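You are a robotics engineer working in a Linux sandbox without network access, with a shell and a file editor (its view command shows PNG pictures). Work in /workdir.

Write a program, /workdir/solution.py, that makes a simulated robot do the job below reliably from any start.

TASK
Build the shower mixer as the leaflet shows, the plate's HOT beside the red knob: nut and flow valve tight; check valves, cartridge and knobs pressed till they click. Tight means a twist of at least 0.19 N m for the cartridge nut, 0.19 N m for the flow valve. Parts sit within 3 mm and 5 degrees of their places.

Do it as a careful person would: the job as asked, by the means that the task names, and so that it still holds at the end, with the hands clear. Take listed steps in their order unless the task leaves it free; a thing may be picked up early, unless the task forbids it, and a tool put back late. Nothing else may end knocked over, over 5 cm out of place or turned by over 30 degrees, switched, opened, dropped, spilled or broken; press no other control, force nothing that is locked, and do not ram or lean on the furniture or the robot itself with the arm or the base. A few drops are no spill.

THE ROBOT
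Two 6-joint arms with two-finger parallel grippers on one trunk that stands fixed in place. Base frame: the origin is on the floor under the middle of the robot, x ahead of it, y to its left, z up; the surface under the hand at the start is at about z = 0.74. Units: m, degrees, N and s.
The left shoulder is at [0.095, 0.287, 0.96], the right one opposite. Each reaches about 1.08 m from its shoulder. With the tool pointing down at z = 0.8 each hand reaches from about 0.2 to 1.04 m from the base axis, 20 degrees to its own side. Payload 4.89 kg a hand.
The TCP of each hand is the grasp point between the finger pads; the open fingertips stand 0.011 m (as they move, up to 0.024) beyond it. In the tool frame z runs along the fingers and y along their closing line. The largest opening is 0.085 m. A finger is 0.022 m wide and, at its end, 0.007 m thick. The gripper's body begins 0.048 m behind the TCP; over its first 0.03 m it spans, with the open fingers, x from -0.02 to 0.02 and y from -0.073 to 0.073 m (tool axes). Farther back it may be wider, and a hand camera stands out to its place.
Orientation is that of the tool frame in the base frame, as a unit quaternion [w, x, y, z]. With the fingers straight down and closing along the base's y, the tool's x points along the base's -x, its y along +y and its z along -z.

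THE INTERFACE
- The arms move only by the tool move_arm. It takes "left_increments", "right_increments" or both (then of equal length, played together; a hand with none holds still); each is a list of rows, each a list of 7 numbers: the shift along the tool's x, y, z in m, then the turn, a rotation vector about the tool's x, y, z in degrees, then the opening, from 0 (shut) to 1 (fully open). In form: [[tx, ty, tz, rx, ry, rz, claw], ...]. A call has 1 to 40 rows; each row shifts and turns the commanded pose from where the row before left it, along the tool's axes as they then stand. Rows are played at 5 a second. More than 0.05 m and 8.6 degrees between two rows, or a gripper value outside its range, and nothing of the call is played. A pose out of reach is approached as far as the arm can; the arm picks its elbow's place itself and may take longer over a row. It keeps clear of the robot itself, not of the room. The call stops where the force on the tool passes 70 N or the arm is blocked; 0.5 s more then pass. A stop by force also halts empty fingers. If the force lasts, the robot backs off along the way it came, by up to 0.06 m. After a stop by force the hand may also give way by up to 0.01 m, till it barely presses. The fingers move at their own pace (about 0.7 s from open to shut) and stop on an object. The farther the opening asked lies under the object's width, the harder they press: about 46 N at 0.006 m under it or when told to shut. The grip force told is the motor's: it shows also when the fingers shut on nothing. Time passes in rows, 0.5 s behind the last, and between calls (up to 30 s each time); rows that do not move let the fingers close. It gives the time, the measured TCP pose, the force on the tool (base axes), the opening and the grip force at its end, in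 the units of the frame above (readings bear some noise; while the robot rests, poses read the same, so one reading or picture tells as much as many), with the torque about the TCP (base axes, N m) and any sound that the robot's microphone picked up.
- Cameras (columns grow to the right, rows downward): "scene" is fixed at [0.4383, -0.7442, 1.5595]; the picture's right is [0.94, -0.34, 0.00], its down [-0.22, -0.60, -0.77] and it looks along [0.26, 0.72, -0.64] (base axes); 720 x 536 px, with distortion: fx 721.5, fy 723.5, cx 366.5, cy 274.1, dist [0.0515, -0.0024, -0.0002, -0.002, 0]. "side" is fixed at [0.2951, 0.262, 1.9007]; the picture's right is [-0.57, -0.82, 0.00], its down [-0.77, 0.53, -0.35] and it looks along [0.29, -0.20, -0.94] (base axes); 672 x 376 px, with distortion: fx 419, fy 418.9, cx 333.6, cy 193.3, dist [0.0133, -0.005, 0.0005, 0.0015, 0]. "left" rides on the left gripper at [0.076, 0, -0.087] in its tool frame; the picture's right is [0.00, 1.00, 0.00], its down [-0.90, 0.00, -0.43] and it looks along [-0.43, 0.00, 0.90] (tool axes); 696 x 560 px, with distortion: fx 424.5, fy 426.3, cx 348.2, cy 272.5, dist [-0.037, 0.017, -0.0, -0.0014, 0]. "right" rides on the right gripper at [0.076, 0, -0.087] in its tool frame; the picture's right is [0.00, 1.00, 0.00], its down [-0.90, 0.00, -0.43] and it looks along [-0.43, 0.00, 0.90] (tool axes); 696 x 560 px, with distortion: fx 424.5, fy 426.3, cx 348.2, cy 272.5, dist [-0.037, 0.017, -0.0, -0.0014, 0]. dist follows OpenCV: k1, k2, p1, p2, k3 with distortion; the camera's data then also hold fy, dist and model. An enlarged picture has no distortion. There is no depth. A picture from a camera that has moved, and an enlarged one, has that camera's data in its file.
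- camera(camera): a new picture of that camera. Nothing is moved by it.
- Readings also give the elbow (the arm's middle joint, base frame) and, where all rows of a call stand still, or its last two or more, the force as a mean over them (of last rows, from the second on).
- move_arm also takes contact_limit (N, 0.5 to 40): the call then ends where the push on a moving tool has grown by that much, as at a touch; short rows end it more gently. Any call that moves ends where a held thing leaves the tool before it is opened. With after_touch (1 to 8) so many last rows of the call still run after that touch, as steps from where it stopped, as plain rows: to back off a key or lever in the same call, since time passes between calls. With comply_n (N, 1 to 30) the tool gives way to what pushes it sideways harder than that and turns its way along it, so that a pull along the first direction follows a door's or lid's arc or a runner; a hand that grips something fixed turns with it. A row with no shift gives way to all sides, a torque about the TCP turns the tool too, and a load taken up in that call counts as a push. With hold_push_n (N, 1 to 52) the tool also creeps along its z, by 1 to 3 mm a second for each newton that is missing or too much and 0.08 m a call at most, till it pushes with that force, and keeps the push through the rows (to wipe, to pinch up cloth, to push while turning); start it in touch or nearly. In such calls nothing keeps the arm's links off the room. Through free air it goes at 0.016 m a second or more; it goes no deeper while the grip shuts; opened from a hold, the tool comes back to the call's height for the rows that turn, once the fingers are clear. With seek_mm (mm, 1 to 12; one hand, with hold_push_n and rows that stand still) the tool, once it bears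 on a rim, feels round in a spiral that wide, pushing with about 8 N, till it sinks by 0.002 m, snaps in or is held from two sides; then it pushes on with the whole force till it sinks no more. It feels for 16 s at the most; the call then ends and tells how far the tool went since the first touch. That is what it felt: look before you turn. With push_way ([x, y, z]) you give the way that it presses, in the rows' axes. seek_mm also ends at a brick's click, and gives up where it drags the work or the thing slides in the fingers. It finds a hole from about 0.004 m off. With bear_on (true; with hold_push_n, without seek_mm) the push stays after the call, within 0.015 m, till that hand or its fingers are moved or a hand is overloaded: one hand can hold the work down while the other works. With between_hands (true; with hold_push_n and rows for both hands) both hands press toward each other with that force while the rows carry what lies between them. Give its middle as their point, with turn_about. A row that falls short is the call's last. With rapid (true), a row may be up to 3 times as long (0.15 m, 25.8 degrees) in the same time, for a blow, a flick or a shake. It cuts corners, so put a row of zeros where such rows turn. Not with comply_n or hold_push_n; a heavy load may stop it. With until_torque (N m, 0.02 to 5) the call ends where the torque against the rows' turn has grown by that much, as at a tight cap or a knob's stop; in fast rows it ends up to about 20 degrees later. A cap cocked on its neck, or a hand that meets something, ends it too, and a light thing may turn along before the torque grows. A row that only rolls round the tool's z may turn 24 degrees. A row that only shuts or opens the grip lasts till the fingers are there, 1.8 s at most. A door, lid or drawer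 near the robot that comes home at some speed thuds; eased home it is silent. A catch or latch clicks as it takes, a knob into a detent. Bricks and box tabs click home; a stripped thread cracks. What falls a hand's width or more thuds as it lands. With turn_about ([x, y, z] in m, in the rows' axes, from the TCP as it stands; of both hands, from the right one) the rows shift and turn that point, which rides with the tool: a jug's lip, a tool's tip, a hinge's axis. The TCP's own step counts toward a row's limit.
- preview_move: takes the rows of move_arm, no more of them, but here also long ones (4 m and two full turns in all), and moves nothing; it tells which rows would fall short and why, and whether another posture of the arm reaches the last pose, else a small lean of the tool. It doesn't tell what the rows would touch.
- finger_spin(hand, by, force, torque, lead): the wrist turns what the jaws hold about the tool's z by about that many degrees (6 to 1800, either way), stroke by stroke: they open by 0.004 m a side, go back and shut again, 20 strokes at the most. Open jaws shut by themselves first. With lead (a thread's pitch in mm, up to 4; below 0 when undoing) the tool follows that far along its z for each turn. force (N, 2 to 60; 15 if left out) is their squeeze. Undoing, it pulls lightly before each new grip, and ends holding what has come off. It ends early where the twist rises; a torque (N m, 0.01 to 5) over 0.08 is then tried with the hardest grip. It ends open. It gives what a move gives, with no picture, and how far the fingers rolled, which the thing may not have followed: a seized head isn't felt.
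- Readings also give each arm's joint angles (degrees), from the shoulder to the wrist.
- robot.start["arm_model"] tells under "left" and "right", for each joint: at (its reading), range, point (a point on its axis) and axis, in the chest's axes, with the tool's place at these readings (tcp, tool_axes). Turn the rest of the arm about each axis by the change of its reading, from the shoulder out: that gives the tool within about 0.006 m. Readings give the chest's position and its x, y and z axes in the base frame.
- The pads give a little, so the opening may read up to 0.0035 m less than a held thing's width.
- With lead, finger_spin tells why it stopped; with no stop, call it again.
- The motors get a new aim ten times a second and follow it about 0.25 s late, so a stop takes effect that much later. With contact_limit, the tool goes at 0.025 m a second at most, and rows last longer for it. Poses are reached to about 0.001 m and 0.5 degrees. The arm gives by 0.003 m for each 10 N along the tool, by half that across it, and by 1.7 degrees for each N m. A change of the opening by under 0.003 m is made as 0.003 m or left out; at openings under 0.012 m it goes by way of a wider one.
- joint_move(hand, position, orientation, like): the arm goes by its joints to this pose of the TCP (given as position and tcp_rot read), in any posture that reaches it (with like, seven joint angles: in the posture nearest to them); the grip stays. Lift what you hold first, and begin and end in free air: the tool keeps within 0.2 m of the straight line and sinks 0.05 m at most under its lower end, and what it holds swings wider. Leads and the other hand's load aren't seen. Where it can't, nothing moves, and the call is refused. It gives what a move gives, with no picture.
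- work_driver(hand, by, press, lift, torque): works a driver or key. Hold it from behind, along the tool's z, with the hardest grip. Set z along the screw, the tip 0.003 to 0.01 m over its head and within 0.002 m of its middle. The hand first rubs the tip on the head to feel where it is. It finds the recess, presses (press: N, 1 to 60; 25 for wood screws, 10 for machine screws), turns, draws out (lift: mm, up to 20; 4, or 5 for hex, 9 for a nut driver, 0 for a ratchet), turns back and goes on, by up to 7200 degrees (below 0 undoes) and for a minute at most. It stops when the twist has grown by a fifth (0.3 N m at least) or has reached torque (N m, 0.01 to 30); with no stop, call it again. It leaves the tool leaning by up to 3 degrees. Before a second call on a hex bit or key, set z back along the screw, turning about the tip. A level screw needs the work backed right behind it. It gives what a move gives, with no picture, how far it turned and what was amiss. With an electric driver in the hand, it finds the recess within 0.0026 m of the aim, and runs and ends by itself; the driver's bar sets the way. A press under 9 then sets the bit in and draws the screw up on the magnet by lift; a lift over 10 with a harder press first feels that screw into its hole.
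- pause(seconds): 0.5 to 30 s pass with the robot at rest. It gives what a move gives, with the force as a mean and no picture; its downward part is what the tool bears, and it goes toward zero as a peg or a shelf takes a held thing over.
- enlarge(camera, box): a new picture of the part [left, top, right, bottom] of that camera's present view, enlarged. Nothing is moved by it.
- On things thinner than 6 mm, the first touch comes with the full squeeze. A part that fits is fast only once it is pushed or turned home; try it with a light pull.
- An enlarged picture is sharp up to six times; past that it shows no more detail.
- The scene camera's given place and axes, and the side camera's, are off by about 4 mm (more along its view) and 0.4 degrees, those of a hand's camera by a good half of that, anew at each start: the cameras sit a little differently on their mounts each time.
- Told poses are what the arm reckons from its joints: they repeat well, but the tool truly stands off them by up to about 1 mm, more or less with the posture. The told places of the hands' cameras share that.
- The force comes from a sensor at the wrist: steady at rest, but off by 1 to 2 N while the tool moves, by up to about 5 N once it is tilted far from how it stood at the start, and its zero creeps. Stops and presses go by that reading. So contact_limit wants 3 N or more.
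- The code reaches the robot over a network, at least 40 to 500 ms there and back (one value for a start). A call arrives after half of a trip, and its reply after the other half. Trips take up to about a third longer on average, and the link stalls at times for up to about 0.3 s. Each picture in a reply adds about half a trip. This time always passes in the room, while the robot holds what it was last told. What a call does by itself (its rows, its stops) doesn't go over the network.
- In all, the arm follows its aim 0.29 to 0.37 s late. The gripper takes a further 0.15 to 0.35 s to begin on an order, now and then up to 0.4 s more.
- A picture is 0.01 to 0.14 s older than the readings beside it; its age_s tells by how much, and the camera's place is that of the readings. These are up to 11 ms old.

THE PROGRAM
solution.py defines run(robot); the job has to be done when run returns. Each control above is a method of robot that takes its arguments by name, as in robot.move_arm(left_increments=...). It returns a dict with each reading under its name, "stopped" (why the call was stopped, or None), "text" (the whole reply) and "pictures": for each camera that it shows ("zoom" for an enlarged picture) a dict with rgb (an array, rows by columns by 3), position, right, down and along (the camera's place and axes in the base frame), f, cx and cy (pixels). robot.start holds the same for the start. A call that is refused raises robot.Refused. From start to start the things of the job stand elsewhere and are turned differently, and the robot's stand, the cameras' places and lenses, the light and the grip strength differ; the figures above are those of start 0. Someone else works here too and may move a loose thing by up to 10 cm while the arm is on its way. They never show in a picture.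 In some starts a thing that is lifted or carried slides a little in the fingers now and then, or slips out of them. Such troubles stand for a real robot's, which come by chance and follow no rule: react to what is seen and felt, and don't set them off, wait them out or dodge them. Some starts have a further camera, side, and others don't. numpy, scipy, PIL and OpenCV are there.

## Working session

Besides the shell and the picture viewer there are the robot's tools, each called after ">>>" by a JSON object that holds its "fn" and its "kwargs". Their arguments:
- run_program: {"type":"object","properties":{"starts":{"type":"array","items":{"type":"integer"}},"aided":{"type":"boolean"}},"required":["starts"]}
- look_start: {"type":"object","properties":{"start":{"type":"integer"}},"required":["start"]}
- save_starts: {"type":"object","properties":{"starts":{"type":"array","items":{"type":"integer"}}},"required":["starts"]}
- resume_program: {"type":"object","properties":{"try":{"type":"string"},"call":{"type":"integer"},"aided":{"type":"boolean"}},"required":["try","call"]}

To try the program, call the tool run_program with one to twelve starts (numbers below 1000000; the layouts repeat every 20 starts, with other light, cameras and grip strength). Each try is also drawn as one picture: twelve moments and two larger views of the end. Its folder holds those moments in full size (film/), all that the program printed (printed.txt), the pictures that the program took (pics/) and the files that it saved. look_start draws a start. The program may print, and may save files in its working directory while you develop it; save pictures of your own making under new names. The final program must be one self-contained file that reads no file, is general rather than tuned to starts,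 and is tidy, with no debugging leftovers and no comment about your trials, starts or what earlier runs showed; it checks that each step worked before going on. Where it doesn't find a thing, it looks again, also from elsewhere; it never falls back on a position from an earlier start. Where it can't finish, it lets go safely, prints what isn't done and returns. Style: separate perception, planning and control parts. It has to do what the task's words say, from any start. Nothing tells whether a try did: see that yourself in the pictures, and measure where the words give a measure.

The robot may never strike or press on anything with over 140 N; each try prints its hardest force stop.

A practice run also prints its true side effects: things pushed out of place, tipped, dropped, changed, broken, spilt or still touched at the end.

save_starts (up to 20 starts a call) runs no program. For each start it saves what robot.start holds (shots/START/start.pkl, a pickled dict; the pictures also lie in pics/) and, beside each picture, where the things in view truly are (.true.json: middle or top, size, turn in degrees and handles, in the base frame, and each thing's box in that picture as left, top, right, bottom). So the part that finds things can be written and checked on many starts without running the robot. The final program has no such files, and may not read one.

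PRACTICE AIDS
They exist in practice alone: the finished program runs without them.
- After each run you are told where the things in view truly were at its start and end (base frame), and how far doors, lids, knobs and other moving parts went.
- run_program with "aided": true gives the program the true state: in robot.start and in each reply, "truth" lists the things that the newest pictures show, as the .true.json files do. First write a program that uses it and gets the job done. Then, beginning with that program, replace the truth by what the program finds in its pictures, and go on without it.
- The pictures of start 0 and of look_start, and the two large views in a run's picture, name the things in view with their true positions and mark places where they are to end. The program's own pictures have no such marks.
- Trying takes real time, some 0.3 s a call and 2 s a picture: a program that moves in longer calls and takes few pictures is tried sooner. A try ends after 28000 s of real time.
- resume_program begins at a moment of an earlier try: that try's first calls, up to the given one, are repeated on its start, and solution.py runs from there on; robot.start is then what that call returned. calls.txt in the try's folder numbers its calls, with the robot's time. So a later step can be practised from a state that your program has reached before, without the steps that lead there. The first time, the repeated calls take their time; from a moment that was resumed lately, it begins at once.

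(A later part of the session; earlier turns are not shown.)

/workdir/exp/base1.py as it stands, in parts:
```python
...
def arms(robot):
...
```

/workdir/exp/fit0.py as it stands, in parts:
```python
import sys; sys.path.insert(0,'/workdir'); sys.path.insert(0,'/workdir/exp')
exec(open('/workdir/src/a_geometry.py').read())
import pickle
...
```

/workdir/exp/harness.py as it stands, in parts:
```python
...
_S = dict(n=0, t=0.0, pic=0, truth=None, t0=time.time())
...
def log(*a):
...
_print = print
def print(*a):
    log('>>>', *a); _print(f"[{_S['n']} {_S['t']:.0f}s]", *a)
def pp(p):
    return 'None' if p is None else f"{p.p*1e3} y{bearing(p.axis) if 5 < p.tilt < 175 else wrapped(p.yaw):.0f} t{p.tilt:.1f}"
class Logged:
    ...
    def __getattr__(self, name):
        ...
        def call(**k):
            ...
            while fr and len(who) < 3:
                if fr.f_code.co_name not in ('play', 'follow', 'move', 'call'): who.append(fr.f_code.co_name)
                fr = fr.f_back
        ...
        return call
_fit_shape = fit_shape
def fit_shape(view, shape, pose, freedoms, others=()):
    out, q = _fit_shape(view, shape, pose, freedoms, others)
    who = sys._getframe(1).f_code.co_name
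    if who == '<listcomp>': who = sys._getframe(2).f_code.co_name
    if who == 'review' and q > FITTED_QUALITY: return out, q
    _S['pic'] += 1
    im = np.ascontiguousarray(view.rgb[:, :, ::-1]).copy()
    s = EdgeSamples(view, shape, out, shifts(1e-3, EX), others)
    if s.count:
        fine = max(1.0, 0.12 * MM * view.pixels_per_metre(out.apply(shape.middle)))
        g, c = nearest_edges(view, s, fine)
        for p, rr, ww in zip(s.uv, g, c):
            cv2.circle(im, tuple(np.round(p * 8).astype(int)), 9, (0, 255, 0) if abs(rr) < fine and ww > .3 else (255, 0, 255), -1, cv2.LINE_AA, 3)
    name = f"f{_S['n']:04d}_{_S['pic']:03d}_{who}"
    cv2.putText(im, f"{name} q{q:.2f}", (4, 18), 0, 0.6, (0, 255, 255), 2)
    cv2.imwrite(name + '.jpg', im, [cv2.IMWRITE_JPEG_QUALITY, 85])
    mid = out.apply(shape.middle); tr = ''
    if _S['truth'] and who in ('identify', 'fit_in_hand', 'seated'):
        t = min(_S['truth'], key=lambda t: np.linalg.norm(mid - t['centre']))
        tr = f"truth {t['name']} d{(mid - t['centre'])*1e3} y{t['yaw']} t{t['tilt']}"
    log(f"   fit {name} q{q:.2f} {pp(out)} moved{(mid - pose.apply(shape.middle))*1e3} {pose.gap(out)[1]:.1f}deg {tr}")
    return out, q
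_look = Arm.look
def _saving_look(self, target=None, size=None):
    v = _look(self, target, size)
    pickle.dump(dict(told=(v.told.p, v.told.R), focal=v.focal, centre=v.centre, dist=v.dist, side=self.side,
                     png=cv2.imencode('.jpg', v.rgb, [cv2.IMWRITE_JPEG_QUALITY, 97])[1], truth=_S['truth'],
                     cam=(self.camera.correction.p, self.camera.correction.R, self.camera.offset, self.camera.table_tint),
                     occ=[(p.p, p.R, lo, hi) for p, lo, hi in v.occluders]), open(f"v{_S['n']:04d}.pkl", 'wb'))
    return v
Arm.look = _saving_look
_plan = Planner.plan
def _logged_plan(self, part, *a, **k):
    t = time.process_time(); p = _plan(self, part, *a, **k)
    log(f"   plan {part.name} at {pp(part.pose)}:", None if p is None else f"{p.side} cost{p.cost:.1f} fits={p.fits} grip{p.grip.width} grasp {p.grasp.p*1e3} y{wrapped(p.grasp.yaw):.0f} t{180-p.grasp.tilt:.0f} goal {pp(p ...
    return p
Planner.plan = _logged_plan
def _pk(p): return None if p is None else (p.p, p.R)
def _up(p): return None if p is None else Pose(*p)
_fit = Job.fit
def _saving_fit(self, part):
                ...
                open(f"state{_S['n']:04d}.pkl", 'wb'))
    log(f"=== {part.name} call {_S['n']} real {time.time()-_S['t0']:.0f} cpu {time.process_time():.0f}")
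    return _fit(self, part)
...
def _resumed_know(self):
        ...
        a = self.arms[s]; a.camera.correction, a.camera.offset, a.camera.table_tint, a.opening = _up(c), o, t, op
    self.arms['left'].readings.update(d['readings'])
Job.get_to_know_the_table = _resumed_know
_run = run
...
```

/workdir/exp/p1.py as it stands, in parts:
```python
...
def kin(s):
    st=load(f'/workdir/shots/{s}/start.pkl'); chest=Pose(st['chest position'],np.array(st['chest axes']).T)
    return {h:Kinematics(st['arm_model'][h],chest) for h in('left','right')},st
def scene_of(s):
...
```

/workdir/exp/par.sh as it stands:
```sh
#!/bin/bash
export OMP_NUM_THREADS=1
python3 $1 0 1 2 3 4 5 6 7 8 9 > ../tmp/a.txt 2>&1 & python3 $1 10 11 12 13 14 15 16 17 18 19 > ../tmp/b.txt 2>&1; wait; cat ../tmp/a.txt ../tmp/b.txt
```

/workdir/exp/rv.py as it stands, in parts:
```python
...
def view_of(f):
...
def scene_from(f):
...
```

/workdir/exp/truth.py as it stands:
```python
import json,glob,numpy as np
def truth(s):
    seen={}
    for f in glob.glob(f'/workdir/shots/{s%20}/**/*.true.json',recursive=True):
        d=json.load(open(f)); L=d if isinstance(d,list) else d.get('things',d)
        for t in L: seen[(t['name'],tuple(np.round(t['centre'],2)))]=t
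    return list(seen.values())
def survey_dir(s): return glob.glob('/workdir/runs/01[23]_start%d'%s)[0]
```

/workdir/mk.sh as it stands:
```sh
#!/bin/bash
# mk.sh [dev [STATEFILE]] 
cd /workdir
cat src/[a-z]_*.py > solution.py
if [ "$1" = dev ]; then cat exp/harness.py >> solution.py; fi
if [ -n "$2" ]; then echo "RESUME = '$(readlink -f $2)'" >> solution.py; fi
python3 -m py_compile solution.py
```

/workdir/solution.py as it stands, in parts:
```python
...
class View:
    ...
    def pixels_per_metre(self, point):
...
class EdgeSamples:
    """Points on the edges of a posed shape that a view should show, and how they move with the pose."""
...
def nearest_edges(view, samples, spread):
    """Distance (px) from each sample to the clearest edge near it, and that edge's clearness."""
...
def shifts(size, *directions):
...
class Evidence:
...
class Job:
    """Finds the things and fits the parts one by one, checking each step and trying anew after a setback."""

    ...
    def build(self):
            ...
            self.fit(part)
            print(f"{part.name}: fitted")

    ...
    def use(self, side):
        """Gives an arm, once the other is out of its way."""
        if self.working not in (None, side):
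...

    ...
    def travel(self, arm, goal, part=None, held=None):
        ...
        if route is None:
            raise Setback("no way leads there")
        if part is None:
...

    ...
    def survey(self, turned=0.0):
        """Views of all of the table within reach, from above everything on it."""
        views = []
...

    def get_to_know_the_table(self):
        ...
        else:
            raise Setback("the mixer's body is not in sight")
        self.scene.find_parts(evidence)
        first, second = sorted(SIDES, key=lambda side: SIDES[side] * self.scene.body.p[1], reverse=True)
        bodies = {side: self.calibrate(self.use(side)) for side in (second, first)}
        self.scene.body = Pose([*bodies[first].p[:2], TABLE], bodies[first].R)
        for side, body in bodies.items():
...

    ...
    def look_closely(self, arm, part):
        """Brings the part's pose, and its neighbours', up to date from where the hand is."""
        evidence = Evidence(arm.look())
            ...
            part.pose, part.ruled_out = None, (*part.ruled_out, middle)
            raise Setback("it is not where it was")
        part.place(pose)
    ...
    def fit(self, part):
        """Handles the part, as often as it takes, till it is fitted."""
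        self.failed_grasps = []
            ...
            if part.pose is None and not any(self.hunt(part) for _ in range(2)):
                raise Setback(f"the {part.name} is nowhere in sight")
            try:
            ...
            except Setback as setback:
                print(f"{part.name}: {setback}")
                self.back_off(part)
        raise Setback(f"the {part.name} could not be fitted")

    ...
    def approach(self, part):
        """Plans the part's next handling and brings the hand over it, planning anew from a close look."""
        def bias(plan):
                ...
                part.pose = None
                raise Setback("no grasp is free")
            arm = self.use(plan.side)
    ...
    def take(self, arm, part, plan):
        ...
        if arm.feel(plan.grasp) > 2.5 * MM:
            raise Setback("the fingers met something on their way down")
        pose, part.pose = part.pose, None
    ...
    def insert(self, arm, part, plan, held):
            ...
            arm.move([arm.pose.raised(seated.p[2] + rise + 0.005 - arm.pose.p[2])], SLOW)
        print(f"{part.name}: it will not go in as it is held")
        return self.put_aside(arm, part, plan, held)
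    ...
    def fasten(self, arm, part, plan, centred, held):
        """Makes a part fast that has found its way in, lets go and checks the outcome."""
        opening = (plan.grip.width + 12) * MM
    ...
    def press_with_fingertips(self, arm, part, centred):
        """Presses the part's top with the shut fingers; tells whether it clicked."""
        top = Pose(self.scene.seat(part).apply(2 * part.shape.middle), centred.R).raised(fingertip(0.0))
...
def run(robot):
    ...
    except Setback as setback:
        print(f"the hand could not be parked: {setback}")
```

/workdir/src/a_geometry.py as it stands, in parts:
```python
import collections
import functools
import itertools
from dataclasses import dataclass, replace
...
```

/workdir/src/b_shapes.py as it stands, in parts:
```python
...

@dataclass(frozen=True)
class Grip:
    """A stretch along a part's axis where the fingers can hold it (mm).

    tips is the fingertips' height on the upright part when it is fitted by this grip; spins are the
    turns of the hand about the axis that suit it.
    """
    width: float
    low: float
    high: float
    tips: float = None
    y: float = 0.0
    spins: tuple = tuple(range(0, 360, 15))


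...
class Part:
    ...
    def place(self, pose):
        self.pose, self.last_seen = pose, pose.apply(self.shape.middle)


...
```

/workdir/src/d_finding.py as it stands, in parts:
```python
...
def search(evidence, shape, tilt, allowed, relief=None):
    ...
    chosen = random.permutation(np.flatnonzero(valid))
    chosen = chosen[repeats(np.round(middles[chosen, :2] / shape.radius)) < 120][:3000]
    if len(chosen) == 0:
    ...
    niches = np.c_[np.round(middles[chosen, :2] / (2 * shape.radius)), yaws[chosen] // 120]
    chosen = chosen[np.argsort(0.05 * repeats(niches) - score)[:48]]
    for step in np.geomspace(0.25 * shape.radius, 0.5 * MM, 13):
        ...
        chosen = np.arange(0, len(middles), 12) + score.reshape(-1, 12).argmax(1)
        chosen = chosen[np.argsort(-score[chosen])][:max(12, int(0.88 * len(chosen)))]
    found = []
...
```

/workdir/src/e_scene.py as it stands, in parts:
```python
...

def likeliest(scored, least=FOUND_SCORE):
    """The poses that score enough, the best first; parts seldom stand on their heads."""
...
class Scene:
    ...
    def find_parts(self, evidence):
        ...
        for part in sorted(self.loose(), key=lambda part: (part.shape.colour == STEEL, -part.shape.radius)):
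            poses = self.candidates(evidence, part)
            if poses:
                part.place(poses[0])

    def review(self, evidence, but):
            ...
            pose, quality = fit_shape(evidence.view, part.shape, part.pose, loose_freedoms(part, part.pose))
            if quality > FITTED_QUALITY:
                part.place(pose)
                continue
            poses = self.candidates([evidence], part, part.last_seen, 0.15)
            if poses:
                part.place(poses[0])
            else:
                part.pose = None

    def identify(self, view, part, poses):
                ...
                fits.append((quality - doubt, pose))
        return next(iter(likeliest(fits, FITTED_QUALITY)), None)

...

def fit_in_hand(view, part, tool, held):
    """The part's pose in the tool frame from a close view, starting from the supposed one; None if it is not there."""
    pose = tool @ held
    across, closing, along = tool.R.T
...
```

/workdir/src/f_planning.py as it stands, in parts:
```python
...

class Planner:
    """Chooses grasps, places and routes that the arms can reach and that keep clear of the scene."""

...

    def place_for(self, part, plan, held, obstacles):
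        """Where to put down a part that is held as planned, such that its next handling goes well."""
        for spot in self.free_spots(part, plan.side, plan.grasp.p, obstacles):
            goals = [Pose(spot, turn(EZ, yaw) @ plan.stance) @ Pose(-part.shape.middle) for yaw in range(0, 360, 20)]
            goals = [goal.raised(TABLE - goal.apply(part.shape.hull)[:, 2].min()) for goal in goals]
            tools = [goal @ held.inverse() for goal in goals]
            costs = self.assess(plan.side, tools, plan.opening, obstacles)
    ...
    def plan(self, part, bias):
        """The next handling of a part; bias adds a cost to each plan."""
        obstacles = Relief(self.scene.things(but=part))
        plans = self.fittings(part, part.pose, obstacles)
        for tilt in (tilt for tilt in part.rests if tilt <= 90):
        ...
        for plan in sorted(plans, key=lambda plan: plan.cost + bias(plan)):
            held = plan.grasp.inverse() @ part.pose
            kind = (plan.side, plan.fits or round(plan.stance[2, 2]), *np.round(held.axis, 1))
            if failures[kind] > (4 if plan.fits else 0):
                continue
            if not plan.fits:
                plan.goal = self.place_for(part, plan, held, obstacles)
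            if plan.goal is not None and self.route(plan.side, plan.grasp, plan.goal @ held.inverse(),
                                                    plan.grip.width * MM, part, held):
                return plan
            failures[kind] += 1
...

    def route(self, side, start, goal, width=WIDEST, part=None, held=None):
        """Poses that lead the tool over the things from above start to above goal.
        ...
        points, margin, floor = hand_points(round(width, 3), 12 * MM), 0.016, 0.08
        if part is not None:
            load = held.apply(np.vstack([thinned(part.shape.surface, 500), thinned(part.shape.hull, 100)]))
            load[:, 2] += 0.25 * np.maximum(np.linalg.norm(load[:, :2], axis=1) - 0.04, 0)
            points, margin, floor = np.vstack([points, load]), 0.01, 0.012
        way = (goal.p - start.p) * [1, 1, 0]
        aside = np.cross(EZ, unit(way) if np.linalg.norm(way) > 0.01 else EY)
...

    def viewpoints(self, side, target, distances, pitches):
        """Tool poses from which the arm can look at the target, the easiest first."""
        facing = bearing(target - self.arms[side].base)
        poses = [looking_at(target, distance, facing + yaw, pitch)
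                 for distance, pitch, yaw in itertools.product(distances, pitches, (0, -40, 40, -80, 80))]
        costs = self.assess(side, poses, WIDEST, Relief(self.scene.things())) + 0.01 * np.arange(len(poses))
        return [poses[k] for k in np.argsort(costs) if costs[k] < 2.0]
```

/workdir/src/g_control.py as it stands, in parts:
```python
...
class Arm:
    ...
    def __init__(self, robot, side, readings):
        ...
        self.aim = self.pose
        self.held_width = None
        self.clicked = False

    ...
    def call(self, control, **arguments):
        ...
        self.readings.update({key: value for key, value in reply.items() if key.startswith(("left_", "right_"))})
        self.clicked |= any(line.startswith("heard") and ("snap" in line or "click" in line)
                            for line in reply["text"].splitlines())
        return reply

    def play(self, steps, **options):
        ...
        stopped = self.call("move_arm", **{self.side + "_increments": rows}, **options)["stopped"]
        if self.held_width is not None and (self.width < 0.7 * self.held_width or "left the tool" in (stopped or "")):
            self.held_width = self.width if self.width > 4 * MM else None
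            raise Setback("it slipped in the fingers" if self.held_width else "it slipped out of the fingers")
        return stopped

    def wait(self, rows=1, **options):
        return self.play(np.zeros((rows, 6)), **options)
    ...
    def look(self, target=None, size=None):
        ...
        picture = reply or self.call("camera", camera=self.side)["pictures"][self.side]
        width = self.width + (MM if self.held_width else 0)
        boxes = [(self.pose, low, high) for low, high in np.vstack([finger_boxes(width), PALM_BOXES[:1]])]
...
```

```bash
cd /workdir && python3 - <<'E'
p='src/f_planning.py'; s=open(p).read()
s=s.replace('''class Planner:
''','''@dataclass
class Load:
    """A part in a hand: its pose in the tool frame and the opening of the fingers on it."""
    part: Part
    pose: Pose
    width: float

    def tool_for(self, goal):
        """The tool's pose that brings the part to a goal."""
        return goal @ self.pose.inverse()


class Planner:
''')
s=s.replace('''    def place_for(self, part, plan, held, obstacles):
        """Where to put down a part that is held as planned, such that its next handling goes well."""
''','''    def place_for(self, load, plan, obstacles):
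        """Where to put down a part that is held as planned, such that its next handling goes well."""
        part = load.part
''')
s=s.replace("tools = [goal @ held.inverse() for goal in goals]","tools = [load.tool_for(goal) for goal in goals]")
s=s.replace('''            held = plan.grasp.inverse() @ part.pose
            kind = (plan.side, plan.fits or round(plan.stance[2, 2]), *np.round(held.axis, 1))
''','''            load = Load(part, plan.grasp.inverse() @ part.pose, plan.grip.width * MM)
            kind = (plan.side, plan.fits or round(plan.stance[2, 2]), *np.round(load.pose.axis, 1))
''')
s=s.replace('''self.place_for(part, plan, held, obstacles)
            if plan.goal is not None and self.route(plan.side, plan.grasp, plan.goal @ held.inverse(),
                                                    plan.grip.width * MM, part, held):
''','''self.place_for(load, plan, obstacles)
            if plan.goal is not None and self.route(plan.side, plan.grasp, load.tool_for(plan.goal), load):
''')
s=s.replace("def route(self, side, start, goal, width=WIDEST, part=None, held=None):","def route(self, side, start, goal, load=None):")
a=s.index("        obstacles = Relief(self.scene.things(but=part))\n        points, margin"); b=s.index("        way = (goal.p - start.p)")
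s=s[:a]+'''        obstacles = Relief(self.scene.things(but=load and load.part))
        points, margin, floor = hand_points(WIDEST, 12 * MM), 0.016, 0.08
        if load:
            shape = load.part.shape
            cargo = load.pose.apply(np.vstack([thinned(shape.surface, 500), thinned(shape.hull, 100)]))
            cargo[:, 2] += 0.25 * np.maximum(np.linalg.norm(cargo[:, :2], axis=1) - 0.04, 0)
            points, margin, floor = np.vstack([hand_points(round(load.width, 3), 12 * MM), cargo]), 0.01, 0.012
'''+s[b:]
s=s.replace("                if part is not None:\n                    positions[:, 2] = TABLE","                if load:\n                    positions[:, 2] = TABLE")
s=s.replace("                if part is not None:\n                    risk = 15 * (carried(load,","                if load:\n                    risk = 15 * (carried(cargo,")
s=s.replace("def viewpoints(self, side, target, distances, pitches):","def viewpoints(self, side, target, distance):")
s=s.replace('''        poses = [looking_at(target, distance, facing + yaw, pitch)
                 for distance, pitch, yaw in itertools.product(distances, pitches, (0, -40, 40, -80, 80))]
''','''        poses = [looking_at(target, distance + more, facing + yaw, pitch)
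                 for more, pitch, yaw in itertools.product((0, 0.07), (20, 0, 40, 55), (0, -40, 40, -80, 80))]
''')
open(p,'w').write(s)

p='src/g_control.py'; s=open(p).read()
s=s.replace('''        self.held_width = None
        self.clicked''','''        self.load = None
        self.clicked''')
a=s.index('        if self.held_width is not None and (self.width'); b=s.index('        return stopped\n\n    def wait')
s=s[:a]+'''        if self.load and (self.width < 0.7 * self.load.width or "left the tool" in (stopped or "")):
            self.load = replace(self.load, width=self.width) if self.width > 4 * MM else None
            raise Setback("it slid in the fingers" if self.load else "it slipped out of the fingers")
'''+s[b:]
s=s.replace('''        self.held_width = None
        if abs(opening''','''        self.load = None
        if abs(opening''')
s=s.replace("        self.held_width = self.width\n","")
s=s.replace("(MM if self.held_width else 0)","(MM if self.load else 0)")
s=s.replace('''        self.clicked |= any(line.startswith("heard") and ("snap" in line or "click" in line)
                            for line in reply["text"].splitlines())
''','''        heard = " ".join(line for line in reply["text"].splitlines() if line.startswith("heard"))
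        self.clicked = (self.clicked or "snap" in heard or "click" in heard) and "pop" not in heard
''')
open(p,'w').write(s)

p='src/e_scene.py'; s=open(p).read()
s=s.replace('''def fit_in_hand(view, part, tool, held):
    """The part's pose in the tool frame from a close view, starting from the supposed one; None if it is not there."""
''','''def fit_in_hand(view, part, tool, held):
    """The part's pose in the tool frame by a close view, from the supposed one; None if it is not there."""
''')
open(p,'w').write(s)

p='src/a_geometry.py'; s=open(p).read()
s=s.replace("import collections\n","import collections\nimport contextlib\n")
open(p,'w').write(s)
E
cat > src/h_job.py <<'E'


# ======================================================================================
# Control: the job
# ======================================================================================

SIDES = {"left": 1, "right": -1}
TIGHT = 0.3
PRESS_FORCES = (12, 22, 32, 42, 52)
HANDLINGS = 16


class Job:
    """Finds the things and fits the parts one by one, checking each step and trying anew after a setback."""

    def __init__(self, robot):
        readings = dict(robot.start)
        chest = Pose(robot.start["chest position"], orthonormal(np.array(robot.start["chest axes"], float).T))
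        self.arms = {side: Arm(robot, side, readings) for side in SIDES}
        self.scene = Scene()
        self.planner = Planner(self.scene, {side: Kinematics(robot.start["arm_model"][side], chest) for side in SIDES})
        self.working = None
        self.failed_grasps = []

    def build(self):
        self.get_to_know_the_table()
        for part in self.scene.parts:
            self.fit(part)
            print(f"{part.name}: fitted")

    # ---- moving about ----

    @staticmethod
    def parking(side):
        return Pose([0.4, 0.62 * SIDES[side], TABLE + 0.36], TOOL_DOWN)

    def use(self, side):
        """Gives an arm, once the other is out of its way."""
        if self.working not in (None, side):
            self.park()
        self.working = side
        return self.arms[side]

    def park(self):
        if self.working is not None:
            self.travel(self.arms[self.working], self.parking(self.working))
            self.working = None

    def travel(self, arm, goal):
        """Brings the tool to the goal or, if things are near it or a part is carried, to a free pose above it."""
        route = self.planner.route(arm.side, arm.pose, goal, arm.load)
        if route is None:
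            raise Setback("no way leads there")
        if not arm.load and arm.opening < WIDEST:
            arm.move(route[:1])
            arm.opening = WIDEST
        arm.move(route, CARRYING if arm.load else FAST)

    def tour(self, target, distance, count, sides=tuple(SIDES)):
        """Yields an arm at each of so many viewpoints of the target, each as unlike the earlier ones as can be."""
        options = {side: self.planner.viewpoints(side, target, distance) for side in sides}
        side = max(sides, key=lambda side: (min(len(options[side]), 12), side == self.working))
        poses, taken = options[side], []
        while poses and len(taken) < count:
            pose = max(poses, key=lambda pose: min((pose.gap(other)[1] for other in taken), default=0))
            poses.remove(pose)
            arm = self.use(side)
            if self.planner.route(side, arm.pose, pose):
                self.travel(arm, pose)
                taken.append(pose)
                yield arm

    # ---- looking ----

    def survey(self, turned):
        """Views of all of the table within reach, from above everything on it."""
        views = []
        for side, sign in SIDES.items():
            arm = self.use(side)
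            for x, y, pitch in ((0.40, 0.48, 25), (0.64, 0.48, 33), (0.64, 0.16, 33), (0.40, 0.16, 25)):
                pose = looking_at(np.array([x, sign * y, TABLE + 0.44]), 0.0, -sign * turned, pitch)
                if self.scene.body is None:
                    arm.move([pose])
                else:
                    self.travel(arm, pose)
                views.append(arm.look())
            arm.move([self.parking(side)])
            self.working = None
        return views

    def get_to_know_the_table(self):
        for side, arm in self.arms.items():
            arm.opening = WIDEST
            arm.move([arm.pose.raised(max(0.0, self.parking(side).p[2] - arm.pose.p[2])), self.parking(side)])
        views = []
        for turned in (0, 35):
            views += self.survey(turned)
            for arm in self.arms.values():
                learn_table_tint(arm.camera, [view for view in views if view.camera is arm.camera])
            evidence = [Evidence(view) for view in views]
            if self.scene.find_fixtures(evidence):
                break
        else:
            raise Failure("the mixer's body is not in sight")
        self.scene.find_parts(evidence)
        first, second = sorted(SIDES, key=lambda side: SIDES[side] * self.scene.body.p[1], reverse=True)
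        bodies = {side: self.calibrate(side) for side in (second, first)}
        self.scene.body = Pose([*bodies[first].p[:2], TABLE], bodies[first].R)
        for side, body in bodies.items():
            self.arms[side].camera.offset = self.scene.body.p - body.p
        self.scene.find_leaflet(evidence)
        self.scene.find_parts(evidence)

    def calibrate(self, side):
        """Looks at the body from unlike directions to learn a camera's mounting; gives the body's pose."""
        scene, views, fits = self.scene, [], []
        middle = scene.body.apply(BODY.middle)
        freedoms = shifts(4 * MM, EX, EY, EZ) + turns(2, EZ) + turns(0.5, EX, EY)
        for arm in self.tour(middle, 0.27, 12, [side]):
            view = arm.look(middle, 0.19)
            fit, quality = fit_shape(view, BODY, scene.body, freedoms)
            if quality > FITTED_QUALITY:
                if not views and not blue_toward_origin(view, fit):
                    scene.body, fit = (pose @ Pose(R=turn(EZ, 180)) for pose in (scene.body, fit))
                views.append(view)
                fits.append(fit)
            if len(views) == 4:
                break
        if len(views) < 2:
            raise Failure(f"the {side} camera gets no good view of the body")
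        return calibrate(self.arms[side].camera, views, fits)

    def hunt(self, part):
        """Looks for a part around where it last was, then all over the table and on the body."""
        if part.last_seen is not None and self.examine(part, part.last_seen):
            return
        for turned in (0, 35):
            evidence = [Evidence(view) for view in self.survey(turned)]
            self.scene.find_parts(evidence)
            if self.visit(part, self.scene.candidates(evidence, part)) or self.examine(part, self.scene.body.p):
                return
        raise Failure(f"the {part.name} is nowhere in sight")

    def examine(self, part, near):
        """Looks around a place from several sides; tells whether the part was found, on the table or off it."""
        scene, target = self.scene, np.array([*near[:2], TABLE + 0.02])
        evidence = [Evidence(arm.look()) for arm in self.tour(target, 0.3, 3)]
        if not evidence:
            return False
        scene.review(evidence[0], but=part)
        return (self.visit(part, scene.candidates(evidence, part, target, 0.25))
                or self.visit(part, scene.perches(evidence, part, target, 0.15))
                or self.visit(part, [scene.on_its_way_in(evidence, part)]))

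    def visit(self, part, poses):
        """Goes to look at the places of the likeliest poses; tells whether the part was found at one."""
        return any(self.verify(arm, part, group) for group in by_place(part.shape, poses)[:3]
                   for arm in self.tour(group[0].apply(part.shape.middle), 0.2 + part.shape.radius, 2))

    def verify(self, arm, part, poses):
        """Sets the part's pose by an enlarged view of the place of some rough ones; tells whether it is there."""
        view = arm.look(poses[0].apply(part.shape.middle), 2.4 * part.shape.radius)
        part.place(self.scene.identify(view, part, poses))
        return part.pose is not None

    def look_closely(self, arm, part):
        """Brings the part's pose, and its neighbours', up to date from where the hand is."""
        evidence = Evidence(arm.look())
        poses = [part.pose] + self.scene.candidates([evidence], part, part.last_seen, 0.13)
        if not any(self.verify(arm, part, group) for group in by_place(part.shape, poses)[:2]):
            raise Setback("it is not where it was")
        self.scene.review(evidence, but=part)

    @staticmethod
    def look_at_load(arm):
        """Brings the pose of the part in the hand up to date; tells whether it was seen."""
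        load, shape = arm.load, arm.load.part.shape
        view = arm.look((arm.pose @ load.pose).apply(shape.middle), 2.3 * shape.radius)
        seen = fit_in_hand(view, load.part, arm.pose, load.pose)
        load.pose = seen or load.pose
        return seen is not None

    def looks_seated(self, arm, part):
        """Whether the part shows on its seat, from where the hand is or else from other sides."""
        middle = self.scene.seat(part).apply(part.shape.middle)
        arm.open(WIDEST)
        return any(self.scene.seated(arm.look(middle, 0.18), part)
                   for arm in itertools.chain([arm], self.tour(middle, 0.22, 2)))

    # ---- handling ----

    def fit(self, part):
        """Handles the part, as often as it takes, till it is fitted."""
        self.failed_grasps = []
        for arm in self.arms.values():
            arm.clicked = False
        for _ in range(HANDLINGS):
            try:
                self.handle(part)
            except Setback as setback:
                print(f"{part.name}: {setback}")
                self.back_off(part)
            if part.fitted:
                return
        raise Failure(f"the {part.name} could not be fitted")

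    def handle(self, part):
        """Takes the part and fits it, or puts it down in a way that brings it nearer to that."""
        if part.pose is None:
            self.hunt(part)
        plan = self.approach(part)
        arm = self.arms[plan.side]
        self.take(arm, part, plan)
        if plan.fits:
            self.fasten(arm, plan, self.insert(arm, plan))
        else:
            self.put_down(arm, plan)

    def back_off(self, part):
        """Frees the working hand after a setback and lifts it clear."""
        if self.working is None:
            return
        arm = self.arms[self.working]
        part.fitted = part.clicks and arm.clicked
        if arm.load and not part.fitted:
            with contextlib.suppress(Setback):
                self.set_aside(arm)
        if arm.opening == 0 and part.pose is None:
            part.last_seen = arm.pose.p
        with contextlib.suppress(Setback):
            if arm.opening == 0 and arm.width > 4 * MM:
                arm.open(min(arm.width + 0.01, WIDEST))
            arm.rise(0.06)

    def approach(self, part):
        """Plans the part's next handling and brings the hand over it, planning anew from a close look."""
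        def bias(plan):
            angle = self.arms[plan.side].pose.gap(plan.grasp)[1]
            failures = sum(np.all(np.less(plan.grasp.gap(grasp), (0.015, 20))) for grasp in self.failed_grasps)
            return 0.4 * (plan.side != self.working) + 2 * failures + (0.8 * ramp(angle, 0, 25) if looks else 0)

        for looks in range(4):
            plan = self.planner.plan(part, bias)
            if plan is None:
                part.pose = None
                raise Setback("no grasp is free")
            arm = self.use(plan.side)
            shift = np.linalg.norm((arm.pose.p - plan.grasp.p)[:2])
            if looks and shift < 0.012 and arm.pose.gap(plan.grasp)[1] < 12:
                return plan
            self.failed_grasps.append(plan.grasp)
            self.travel(arm, plan.grasp.raised(LOOK_HEIGHT))
            self.failed_grasps.pop()
            if looks < 3:
                self.look_closely(arm, part)
        return plan

    def take(self, arm, part, plan):
        """Grips the part as planned, the pads coming down in their own plane; a started thread is undone."""
        self.failed_grasps.append(plan.grasp)
        grip, closing = plan.grip, plan.grasp.R[:, 1]
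        upward = EZ - closing[2] * closing
        arm.open(plan.opening)
        arm.move([plan.grasp.shifted(upward / upward[2] * (arm.pose.p[2] - plan.grasp.p[2]))], CARRYING)
        if arm.feel(plan.grasp) > 2.5 * MM:
            raise Setback("the fingers met something on their way down")
        held = arm.pose.inverse() @ part.pose
        if part.lead and self.scene.entered(part):
            arm.spin(-1440, part.lead, 2 * TIGHT)
        part.pose = None
        arm.grasp(grip.width * MM)
        self.failed_grasps.pop()
        aside = held.apply(np.array([0, grip.y, (grip.low + grip.high) / 2]) * MM)[1]
        arm.load = Load(part, held.shifted(-aside * EY), arm.width)

    def put_down(self, arm, plan):
        load, goal = arm.load, plan.goal
        self.travel(arm, load.tool_for(goal))
        arm.feel(load.tool_for(goal).raised(0.012))
        self.look_at_load(arm)
        arm.feel(load.tool_for(goal).raised(0.008))
        arm.feel(load.tool_for(goal).raised(-0.006), CREEPING)
        position = (arm.pose @ load.pose).p
        arm.open(plan.opening)
        load.part.place(Pose([*position[:2], goal.p[2]], goal.R))
        arm.rise(0.03)

    def set_aside(self, arm):
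        """Lowers a part onto a free patch of the table, with room for however it may hang in the fingers."""
        part, lowest = arm.load.part, (arm.pose @ arm.load.pose).raised(-0.04)
        arm.load.pose = arm.pose.inverse() @ lowest
        middle = lowest.apply(part.shape.middle)
        for spot in self.planner.free_spots(part, arm.side, middle, Relief(self.scene.things())):
            goal = arm.pose.shifted((spot - middle) * [1, 1, 0])
            if self.planner.route(arm.side, arm.pose, goal, arm.load):
                self.travel(arm, goal)
                break
        arm.feel(arm.pose.raised(TABLE - arm.pose.p[2]))

    def insert(self, arm, plan):
        """Brings the held part into its seat; gives the tool's pose in line with the seat."""
        load, part = arm.load, arm.load.part
        rise = (part.clear - part.seat[2]) * MM
        planned = load.tool_for(plan.goal)
        self.travel(arm, planned)
        for _ in range(4):
            arm.feel(load.tool_for(plan.goal).raised(rise + 0.009))
            if not self.look_at_load(arm) or load.tool_for(plan.goal).gap(planned)[1] > 10:
                break
            view = arm.look(self.scene.body.apply(BODY.middle), 0.18)
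            shift = self.scene.body_shift(view, [(part.shape, arm.pose @ load.pose)])
            seated = shift @ load.tool_for(plan.goal)
            arm.feel(seated.raised(rise + 0.003))
            if self.engage(arm, seated, pushing=plan.grip.y == 0):
                return shift @ planned
            arm.move([arm.pose.raised(seated.p[2] + rise + 0.005 - arm.pose.p[2])], SLOW)
        raise Setback("it will not go in as it is held")

    @staticmethod
    def engage(arm, seated, pushing):
        """Lowers the part by feel, pushing and seeking if it may; tells whether it has found its way in."""
        def inside():
            return arm.pose.p[2] - seated.p[2] < arm.load.part.engaged * MM

        arm.feel(seated.raised(-3 * MM), CREEPING)
        for _ in range(4):
            before = arm.pose.p[2]
            if not inside():
                arm.wait(6, hold_push_n=7 if pushing else 2)
            if before - arm.pose.p[2] < 1.5 * MM:
                break
        if pushing and not inside():
            arm.wait(5, hold_push_n=10, seek_mm=3)
            arm.wait(8, hold_push_n=7)
        return inside()

    def fasten(self, arm, plan, centred):
        """Makes a part fast that has found its way in, lets go and checks the outcome."""
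        part = arm.load.part
        arm.push(PRESS_FORCES if part.clicks else [6])
        pose = arm.pose @ arm.load.pose
        arm.open((plan.grip.width + 12) * MM)
        part.place(pose)
        if part.lead:
            arm.feel(centred.raised(arm.pose.p[2] - centred.p[2]))
            if not any(arm.spin(720, part.lead, TIGHT) for _ in range(4)):
                raise Setback("it does not get tight")
        if part.clicks and not (arm.clicked or self.press_with_fingertips(arm, part, centred)):
            raise Setback("it does not click")
        arm.rise(LOOK_HEIGHT)
        if not (part.clicks or self.looks_seated(arm, part)):
            raise Setback("it is not down on its seat")
        part.fitted = True

    def press_with_fingertips(self, arm, part, centred):
        """Presses the part's top with the shut fingers; tells whether it clicked."""
        top = Pose(self.scene.seat(part).apply(2 * part.shape.middle), centred.R).raised(fingertip(0.0))
        arm.rise(top.p[2] + 0.035 - arm.pose.p[2])
        arm.open(0.0)
        arm.move([top.raised(0.035)], CARRYING)
        arm.feel(top.raised(-2 * MM))
        return arm.push(PRESS_FORCES)


def run(robot):
    job = Job(robot)
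    try:
        job.build()
    except (Failure, Setback) as reason:
        print(f"giving up, since {reason}; not fitted:", ", ".join(part.name for part in job.scene.loose()))
    try:
        job.park()
    except Setback as setback:
        print(f"the hand could not be parked: {setback}")
E
python3 - <<'E'
p='/workdir/src/b_shapes.py'; s=open(p).read()
s=s.replace('''        self.pose, self.last_seen = pose, pose.apply(self.shape.middle)
''','''        self.pose = pose
        if pose is not None:
            self.last_seen = pose.apply(self.shape.middle)
''')
open(p,'w').write(s)
p='/workdir/src/e_scene.py'; s=open(p).read()
s=s.replace('''            poses = self.candidates(evidence, part)
            if poses:
                part.place(poses[0])
''','''            part.place(first(self.candidates(evidence, part)))
''')
s=s.replace('''            if quality > FITTED_QUALITY:
                part.place(pose)
                continue
            poses = self.candidates([evidence], part, part.last_seen, 0.15)
            if poses:
                part.place(poses[0])
            else:
                part.pose = None
''','''            if quality < FITTED_QUALITY:
                pose = first(self.candidates([evidence], part, part.last_seen, 0.15))
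            part.place(pose)
''')
s=s.replace("next(iter(likeliest(fits, FITTED_QUALITY)), None)","first(likeliest(fits, FITTED_QUALITY))")
s=s.replace('''def likeliest(''','''def first(poses):
    return poses[0] if poses else None


def likeliest(''')
open(p,'w').write(s)
p='/workdir/src/h_job.py'; s=open(p).read()
s=s.replace("first, second = sorted","nearer, farther = sorted").replace("for side in (second, first)}","for side in (farther, nearer)}").replace("bodies[first]","bodies[nearer]")
open(p,'w').write(s)

p='/workdir/exp/harness.py'; s=open(p).read()
a=s.index('_fit_shape = fit_shape'); b=s.index('_look = Arm.look')
s=s[:a]+'''_fit_shape = fit_shape
_trials = []
def fit_shape(view, shape, pose, freedoms, others=()):
    out, q = _fit_shape(view, shape, pose, freedoms, others)
    who = sys._getframe(1).f_code.co_name
    if who == 'identify': _trials.append((q, (view, shape, pose, out, q, others, who)))
    elif not (who == 'review' and q > FITTED_QUALITY): _show(view, shape, pose, out, q, others, who)
    return out, q
_identify = Scene.identify
def _logged_identify(self, view, part, poses):
    _trials.clear(); r = _identify(self, view, part, poses)
    best = next((t for _, t in _trials if t[3] is r), None) or max(_trials, key=lambda t: t[0])[1]
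    _show(*best, more=' '.join(f"{q*100:.0f}" for q, _ in _trials) + ('' if r else ' NONE'))
    return r
Scene.identify = _logged_identify
def _show(view, shape, pose, out, q, others, who, more=''):
    _S['pic'] += 1
    im = np.ascontiguousarray(view.rgb[:, :, ::-1]).copy()
    s = EdgeSamples(view, shape, out, shifts(1e-3, EX), others)
    if s.count:
        fine = max(1.0, 0.12 * MM * view.pixels_per_metre(out.apply(shape.middle)))
        g, c = nearest_edges(view, s, fine)
        for p, rr, ww in zip(s.uv, g, c):
            cv2.circle(im, tuple(np.round(p * 8).astype(int)), 9, (0, 255, 0) if abs(rr) < fine and ww > .3 else (255, 0, 255), -1, cv2.LINE_AA, 3)
    name = f"f{_S['n']:04d}_{_S['pic']:03d}_{who}"
    cv2.putText(im, f"{name} q{q:.2f}", (4, 18), 0, 0.6, (0, 255, 255), 2)
    cv2.imwrite(name + '.jpg', im, [cv2.IMWRITE_JPEG_QUALITY, 85])
    mid = out.apply(shape.middle); tr = ''
    if _S['truth'] and who in ('identify', 'fit_in_hand', 'seated'):
        t = min(_S['truth'], key=lambda t: np.linalg.norm(mid - t['centre']))
        tr = f"truth {t['name']} d{(mid - t['centre'])*1e3} y{t['yaw']} t{t['tilt']}"
    log(f"   fit {name} q{q:.2f} {pp(out)} moved{(mid - pose.apply(shape.middle))*1e3} {pose.gap(out)[1]:.1f}deg {tr} {more}")
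_examine = Job.examine
def _logged_examine(self, part, near):
    _save_state(self, 'exam'); n = _S['n']; t = time.process_time()
    r = _examine(self, part, near)
    log(f"   EXAMINE {n} {part.name} near {near*1e3} -> {pp(part.pose)} table={r and rests_on_table(part, part.pose)} cpu{time.process_time()-t:.0f}")
    return r
Job.examine = _logged_examine
DROPS = None
_travel = Job.travel
_dropped = collections.Counter()
def _dropping_travel(self, arm, goal):
    if DROPS and arm.load and sys._getframe(1).f_code.co_name == 'insert':
        rng = _S.setdefault('rng', np.random.default_rng(int(np.asarray(_S['start']['pictures']['left']['rgb']).sum()) + DROPS))
        k0 = _S.setdefault('k0', max(0, rng.integers(-2, 8)))
        part = arm.load.part
        if self.scene.parts.index(part) >= k0 and _dropped[part.name] < 1:
            _dropped[part.name] += 1
            route = self.planner.route(arm.side, arm.pose, goal, arm.load)
            near = [k for k, p in enumerate(route) if self.scene.over_body(p.p, 0.01)]
            k = rng.choice(near + near[-1:])
            stop = route[k].shifted(rng.uniform(0, 1) ** 2 * (route[max(k - 1, 0)].p - route[k].p))
            arm.move(route[:k] + [stop], CARRYING)
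            print(f"TEST DROP {part.name} at {self.scene.body.local((stop @ arm.load.pose).p)*1e3}")
            arm.opening = arm.width + 0.008; arm.wait(3); arm.opening = 0.0; arm.load = None
            arm.opening = arm.width; arm.rise(0.06); arm.open(0.0)
            raise Setback("dropped")
    return _travel(self, arm, goal)
Job.travel = _dropping_travel
'''+s[b:]
a=s.index('_fit = Job.fit'); b=s.index('    log(f"=== {part.name}')
s=s[:a]+'''def _save_state(self, kind):
    sc = self.scene
    pickle.dump(dict(outline=sc.outline, body=_pk(sc.body), leaflet=_pk(sc.leaflet), working=self.working,
                     parts=[(_pk(q.pose), q.last_seen, q.fitted) for q in sc.parts], start={k: v for k, v in _S['start'].items() if k != 'truth'},
                     cams={s: (_pk(a.camera.correction), a.camera.offset, a.camera.table_tint, a.opening) for s, a in self.arms.items()},
                     dropped=dict(_dropped),
                     readings={k: v for k, v in self.arms['left'].readings.items() if k.startswith(('left_', 'right_'))}),
                open(f"{kind}{_S['n']:04d}.pkl", 'wb'))
_fit = Job.fit
def _saving_fit(self, part):
    if part.fitted: return
    _save_state(self, 'state')
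'''+s[b:]
s=s.replace("('play', 'follow', 'move', 'call')","('play', 'follow', 'move', 'call', '_dropping_travel', '<genexpr>', '<listcomp>')")
s=s.replace("    self.arms['left'].readings.update(d['readings'])\n","    self.arms['left'].readings.update(d['readings']); _dropped.update(d.get('dropped', {})); _S['k0'] = 0\n")
s=s.replace('''def print(*a):
    log('>>>', *a); _print(f"[{_S['n']} {_S['t']:.0f}s]", *a)''','''def print(*a):
    log('>>>', *a)
    if not a[0].endswith((': dropped', ': fitted')) or a[0].startswith('black knob'): _print(f"[{_S['n']}]", *a)''')
open(p,'w').write(s)
E
./mk.sh dev; python3 -m pyflakes solution.py 2>/dev/null | head; rm -f tmp/scene*.pkl; cd exp; time ./par.sh p1.py
```

```text
0 leaf [174.53  -6.34] -1 t=16
1 leaf [185.5  -34.91] -1 t=14
2 leaf [170.13 104.6 ] -7 t=15
3 leaf [175.42  15.47] -1 t=12
4 leaf [113.77 -26.89] -2 t=15
5 leaf [164.65  46.45] 3 t=13
6 leaf [134.89  70.78] -4 [cover plate->cover plate 30 tilt 0] t=13
7 leaf [182.95  24.31] -4 t=13
8 leaf [196.02 -16.7 ] 2 [flow valve's sleeve->trim sleeve 294 tilt 90] t=14
9 leaf [ 152.53 -103.43] 2 t=14
10 leaf [196.2   76.14] -1 t=16
11 leaf [163.24  81.04] -1 t=15
12 leaf [169.26   0.5 ] 4 t=15
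13 leaf [118.49 -32.63] 14 t=15
14 leaf [129.66 -63.29] -7 t=15
15 leaf [203.24   8.57] 3 t=14
16 leaf [148.7 123.9] 2 t=13
17 leaf [165.94 114.17] 2 t=15
18 leaf [105.08 105.42] -3 t=13
19 leaf [167.45  45.29] -6 t=14
real	2m26.473s
user	4m40.018s
sys	0m4.259s
```

```bash
cd /workdir && sed -i 's/ < 120\]\[:3000\]/ < 200][:4000]/; s/- score)\[:48\]\]/- score)[:64]]/; s/\[:max(12, int(0.88/[:max(16, int(0.88/' src/d_finding.py && cat > exp/p7.py <<'E'
from rv import *
from truth import *
for s in map(int,sys.argv[1:]):
    run=sorted(glob.glob(f'../runs/01[56]_start{s}'))[0]
    V=[view_of(f) for f in sorted(glob.glob(run+'/v0*.pkl'))[:8]]
    stf=sorted(glob.glob(run+'/state*.pkl'))[0]; sc=scene_from(stf); d=load(stf); old=sc.leaflet; body=sc.body
    for k,v in enumerate(V):
        c,o,t,_=d['cams']['left' if k<4 else 'right']; v.camera.correction,v.camera.offset,v.camera.table_tint=Pose(*c),o,t
    t=time.time(); E=[Evidence(v) for v in V]; sc.find_fixtures(E); out=f'{s} body {sc.body.gap(body)[0]*1e3:.0f} {sc.body.gap(body)[1]:.0f}'; sc.body=body
    sc.find_leaflet(E); sc.find_parts(E); T=truth(s)
    out+=f' leaf {sc.leaflet.gap(old)[0]*1e3:.0f} {sc.leaflet.gap(old)[1]:.0f}'
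    for q in sc.parts:
        if q.pose is None: out+=' MISSING '+q.name; continue
        tt=min(T,key=lambda t:np.linalg.norm(q.last_seen[:2]-t['centre'][:2])); e=np.linalg.norm(q.last_seen[:2]-tt['centre'][:2])
        if e>.005 or abs(tt['tilt']-q.pose.tilt)>20 or tt['name'].split()[-1]!=q.name.split()[-1]: out+=f" [{q.name}->{tt['name']} {e*1e3:.0f} tilt {q.pose.tilt:.0f}]"
    print(out,'t=%.0f'%(time.time()-t),flush=True)
E
cd exp; time ./par.sh p7.py
```

```text
0 body 0 1 leaf 1 0 t=27
1 body 1 0 leaf 1 0 t=25
2 body 0 0 leaf 0 0 t=26
3 body 0 0 leaf 0 0 t=23
4 body 0 0 leaf 0 0 t=24
5 body 0 0 leaf 1 0 t=23
6 body 1 0 leaf 0 0 t=21
7 body 0 0 leaf 0 0 t=24
8 body 0 0 leaf 1 0 t=22
9 body 1 0 leaf 0 0 t=23
10 body 1 0 leaf 1 0 t=29
11 body 0 0 leaf 0 0 t=24
12 body 0 0 leaf 0 0 t=25
13 body 1 0 leaf 0 0 t=26
14 body 1 0 leaf 0 0 t=26
15 body 0 0 leaf 0 0 t=23
16 body 1 0 leaf 0 0 t=23
17 body 0 0 leaf 0 0 t=24
18 body 0 0 leaf 0 0 t=22
19 body 1 0 leaf 0 0 t=22
real	4m5.707s
user	7m56.566s
sys	0m4.705s
```

```bash
cd /workdir && ./mk.sh dev && echo "DROPS = 1" >> solution.py
```

```text
(no output)
```

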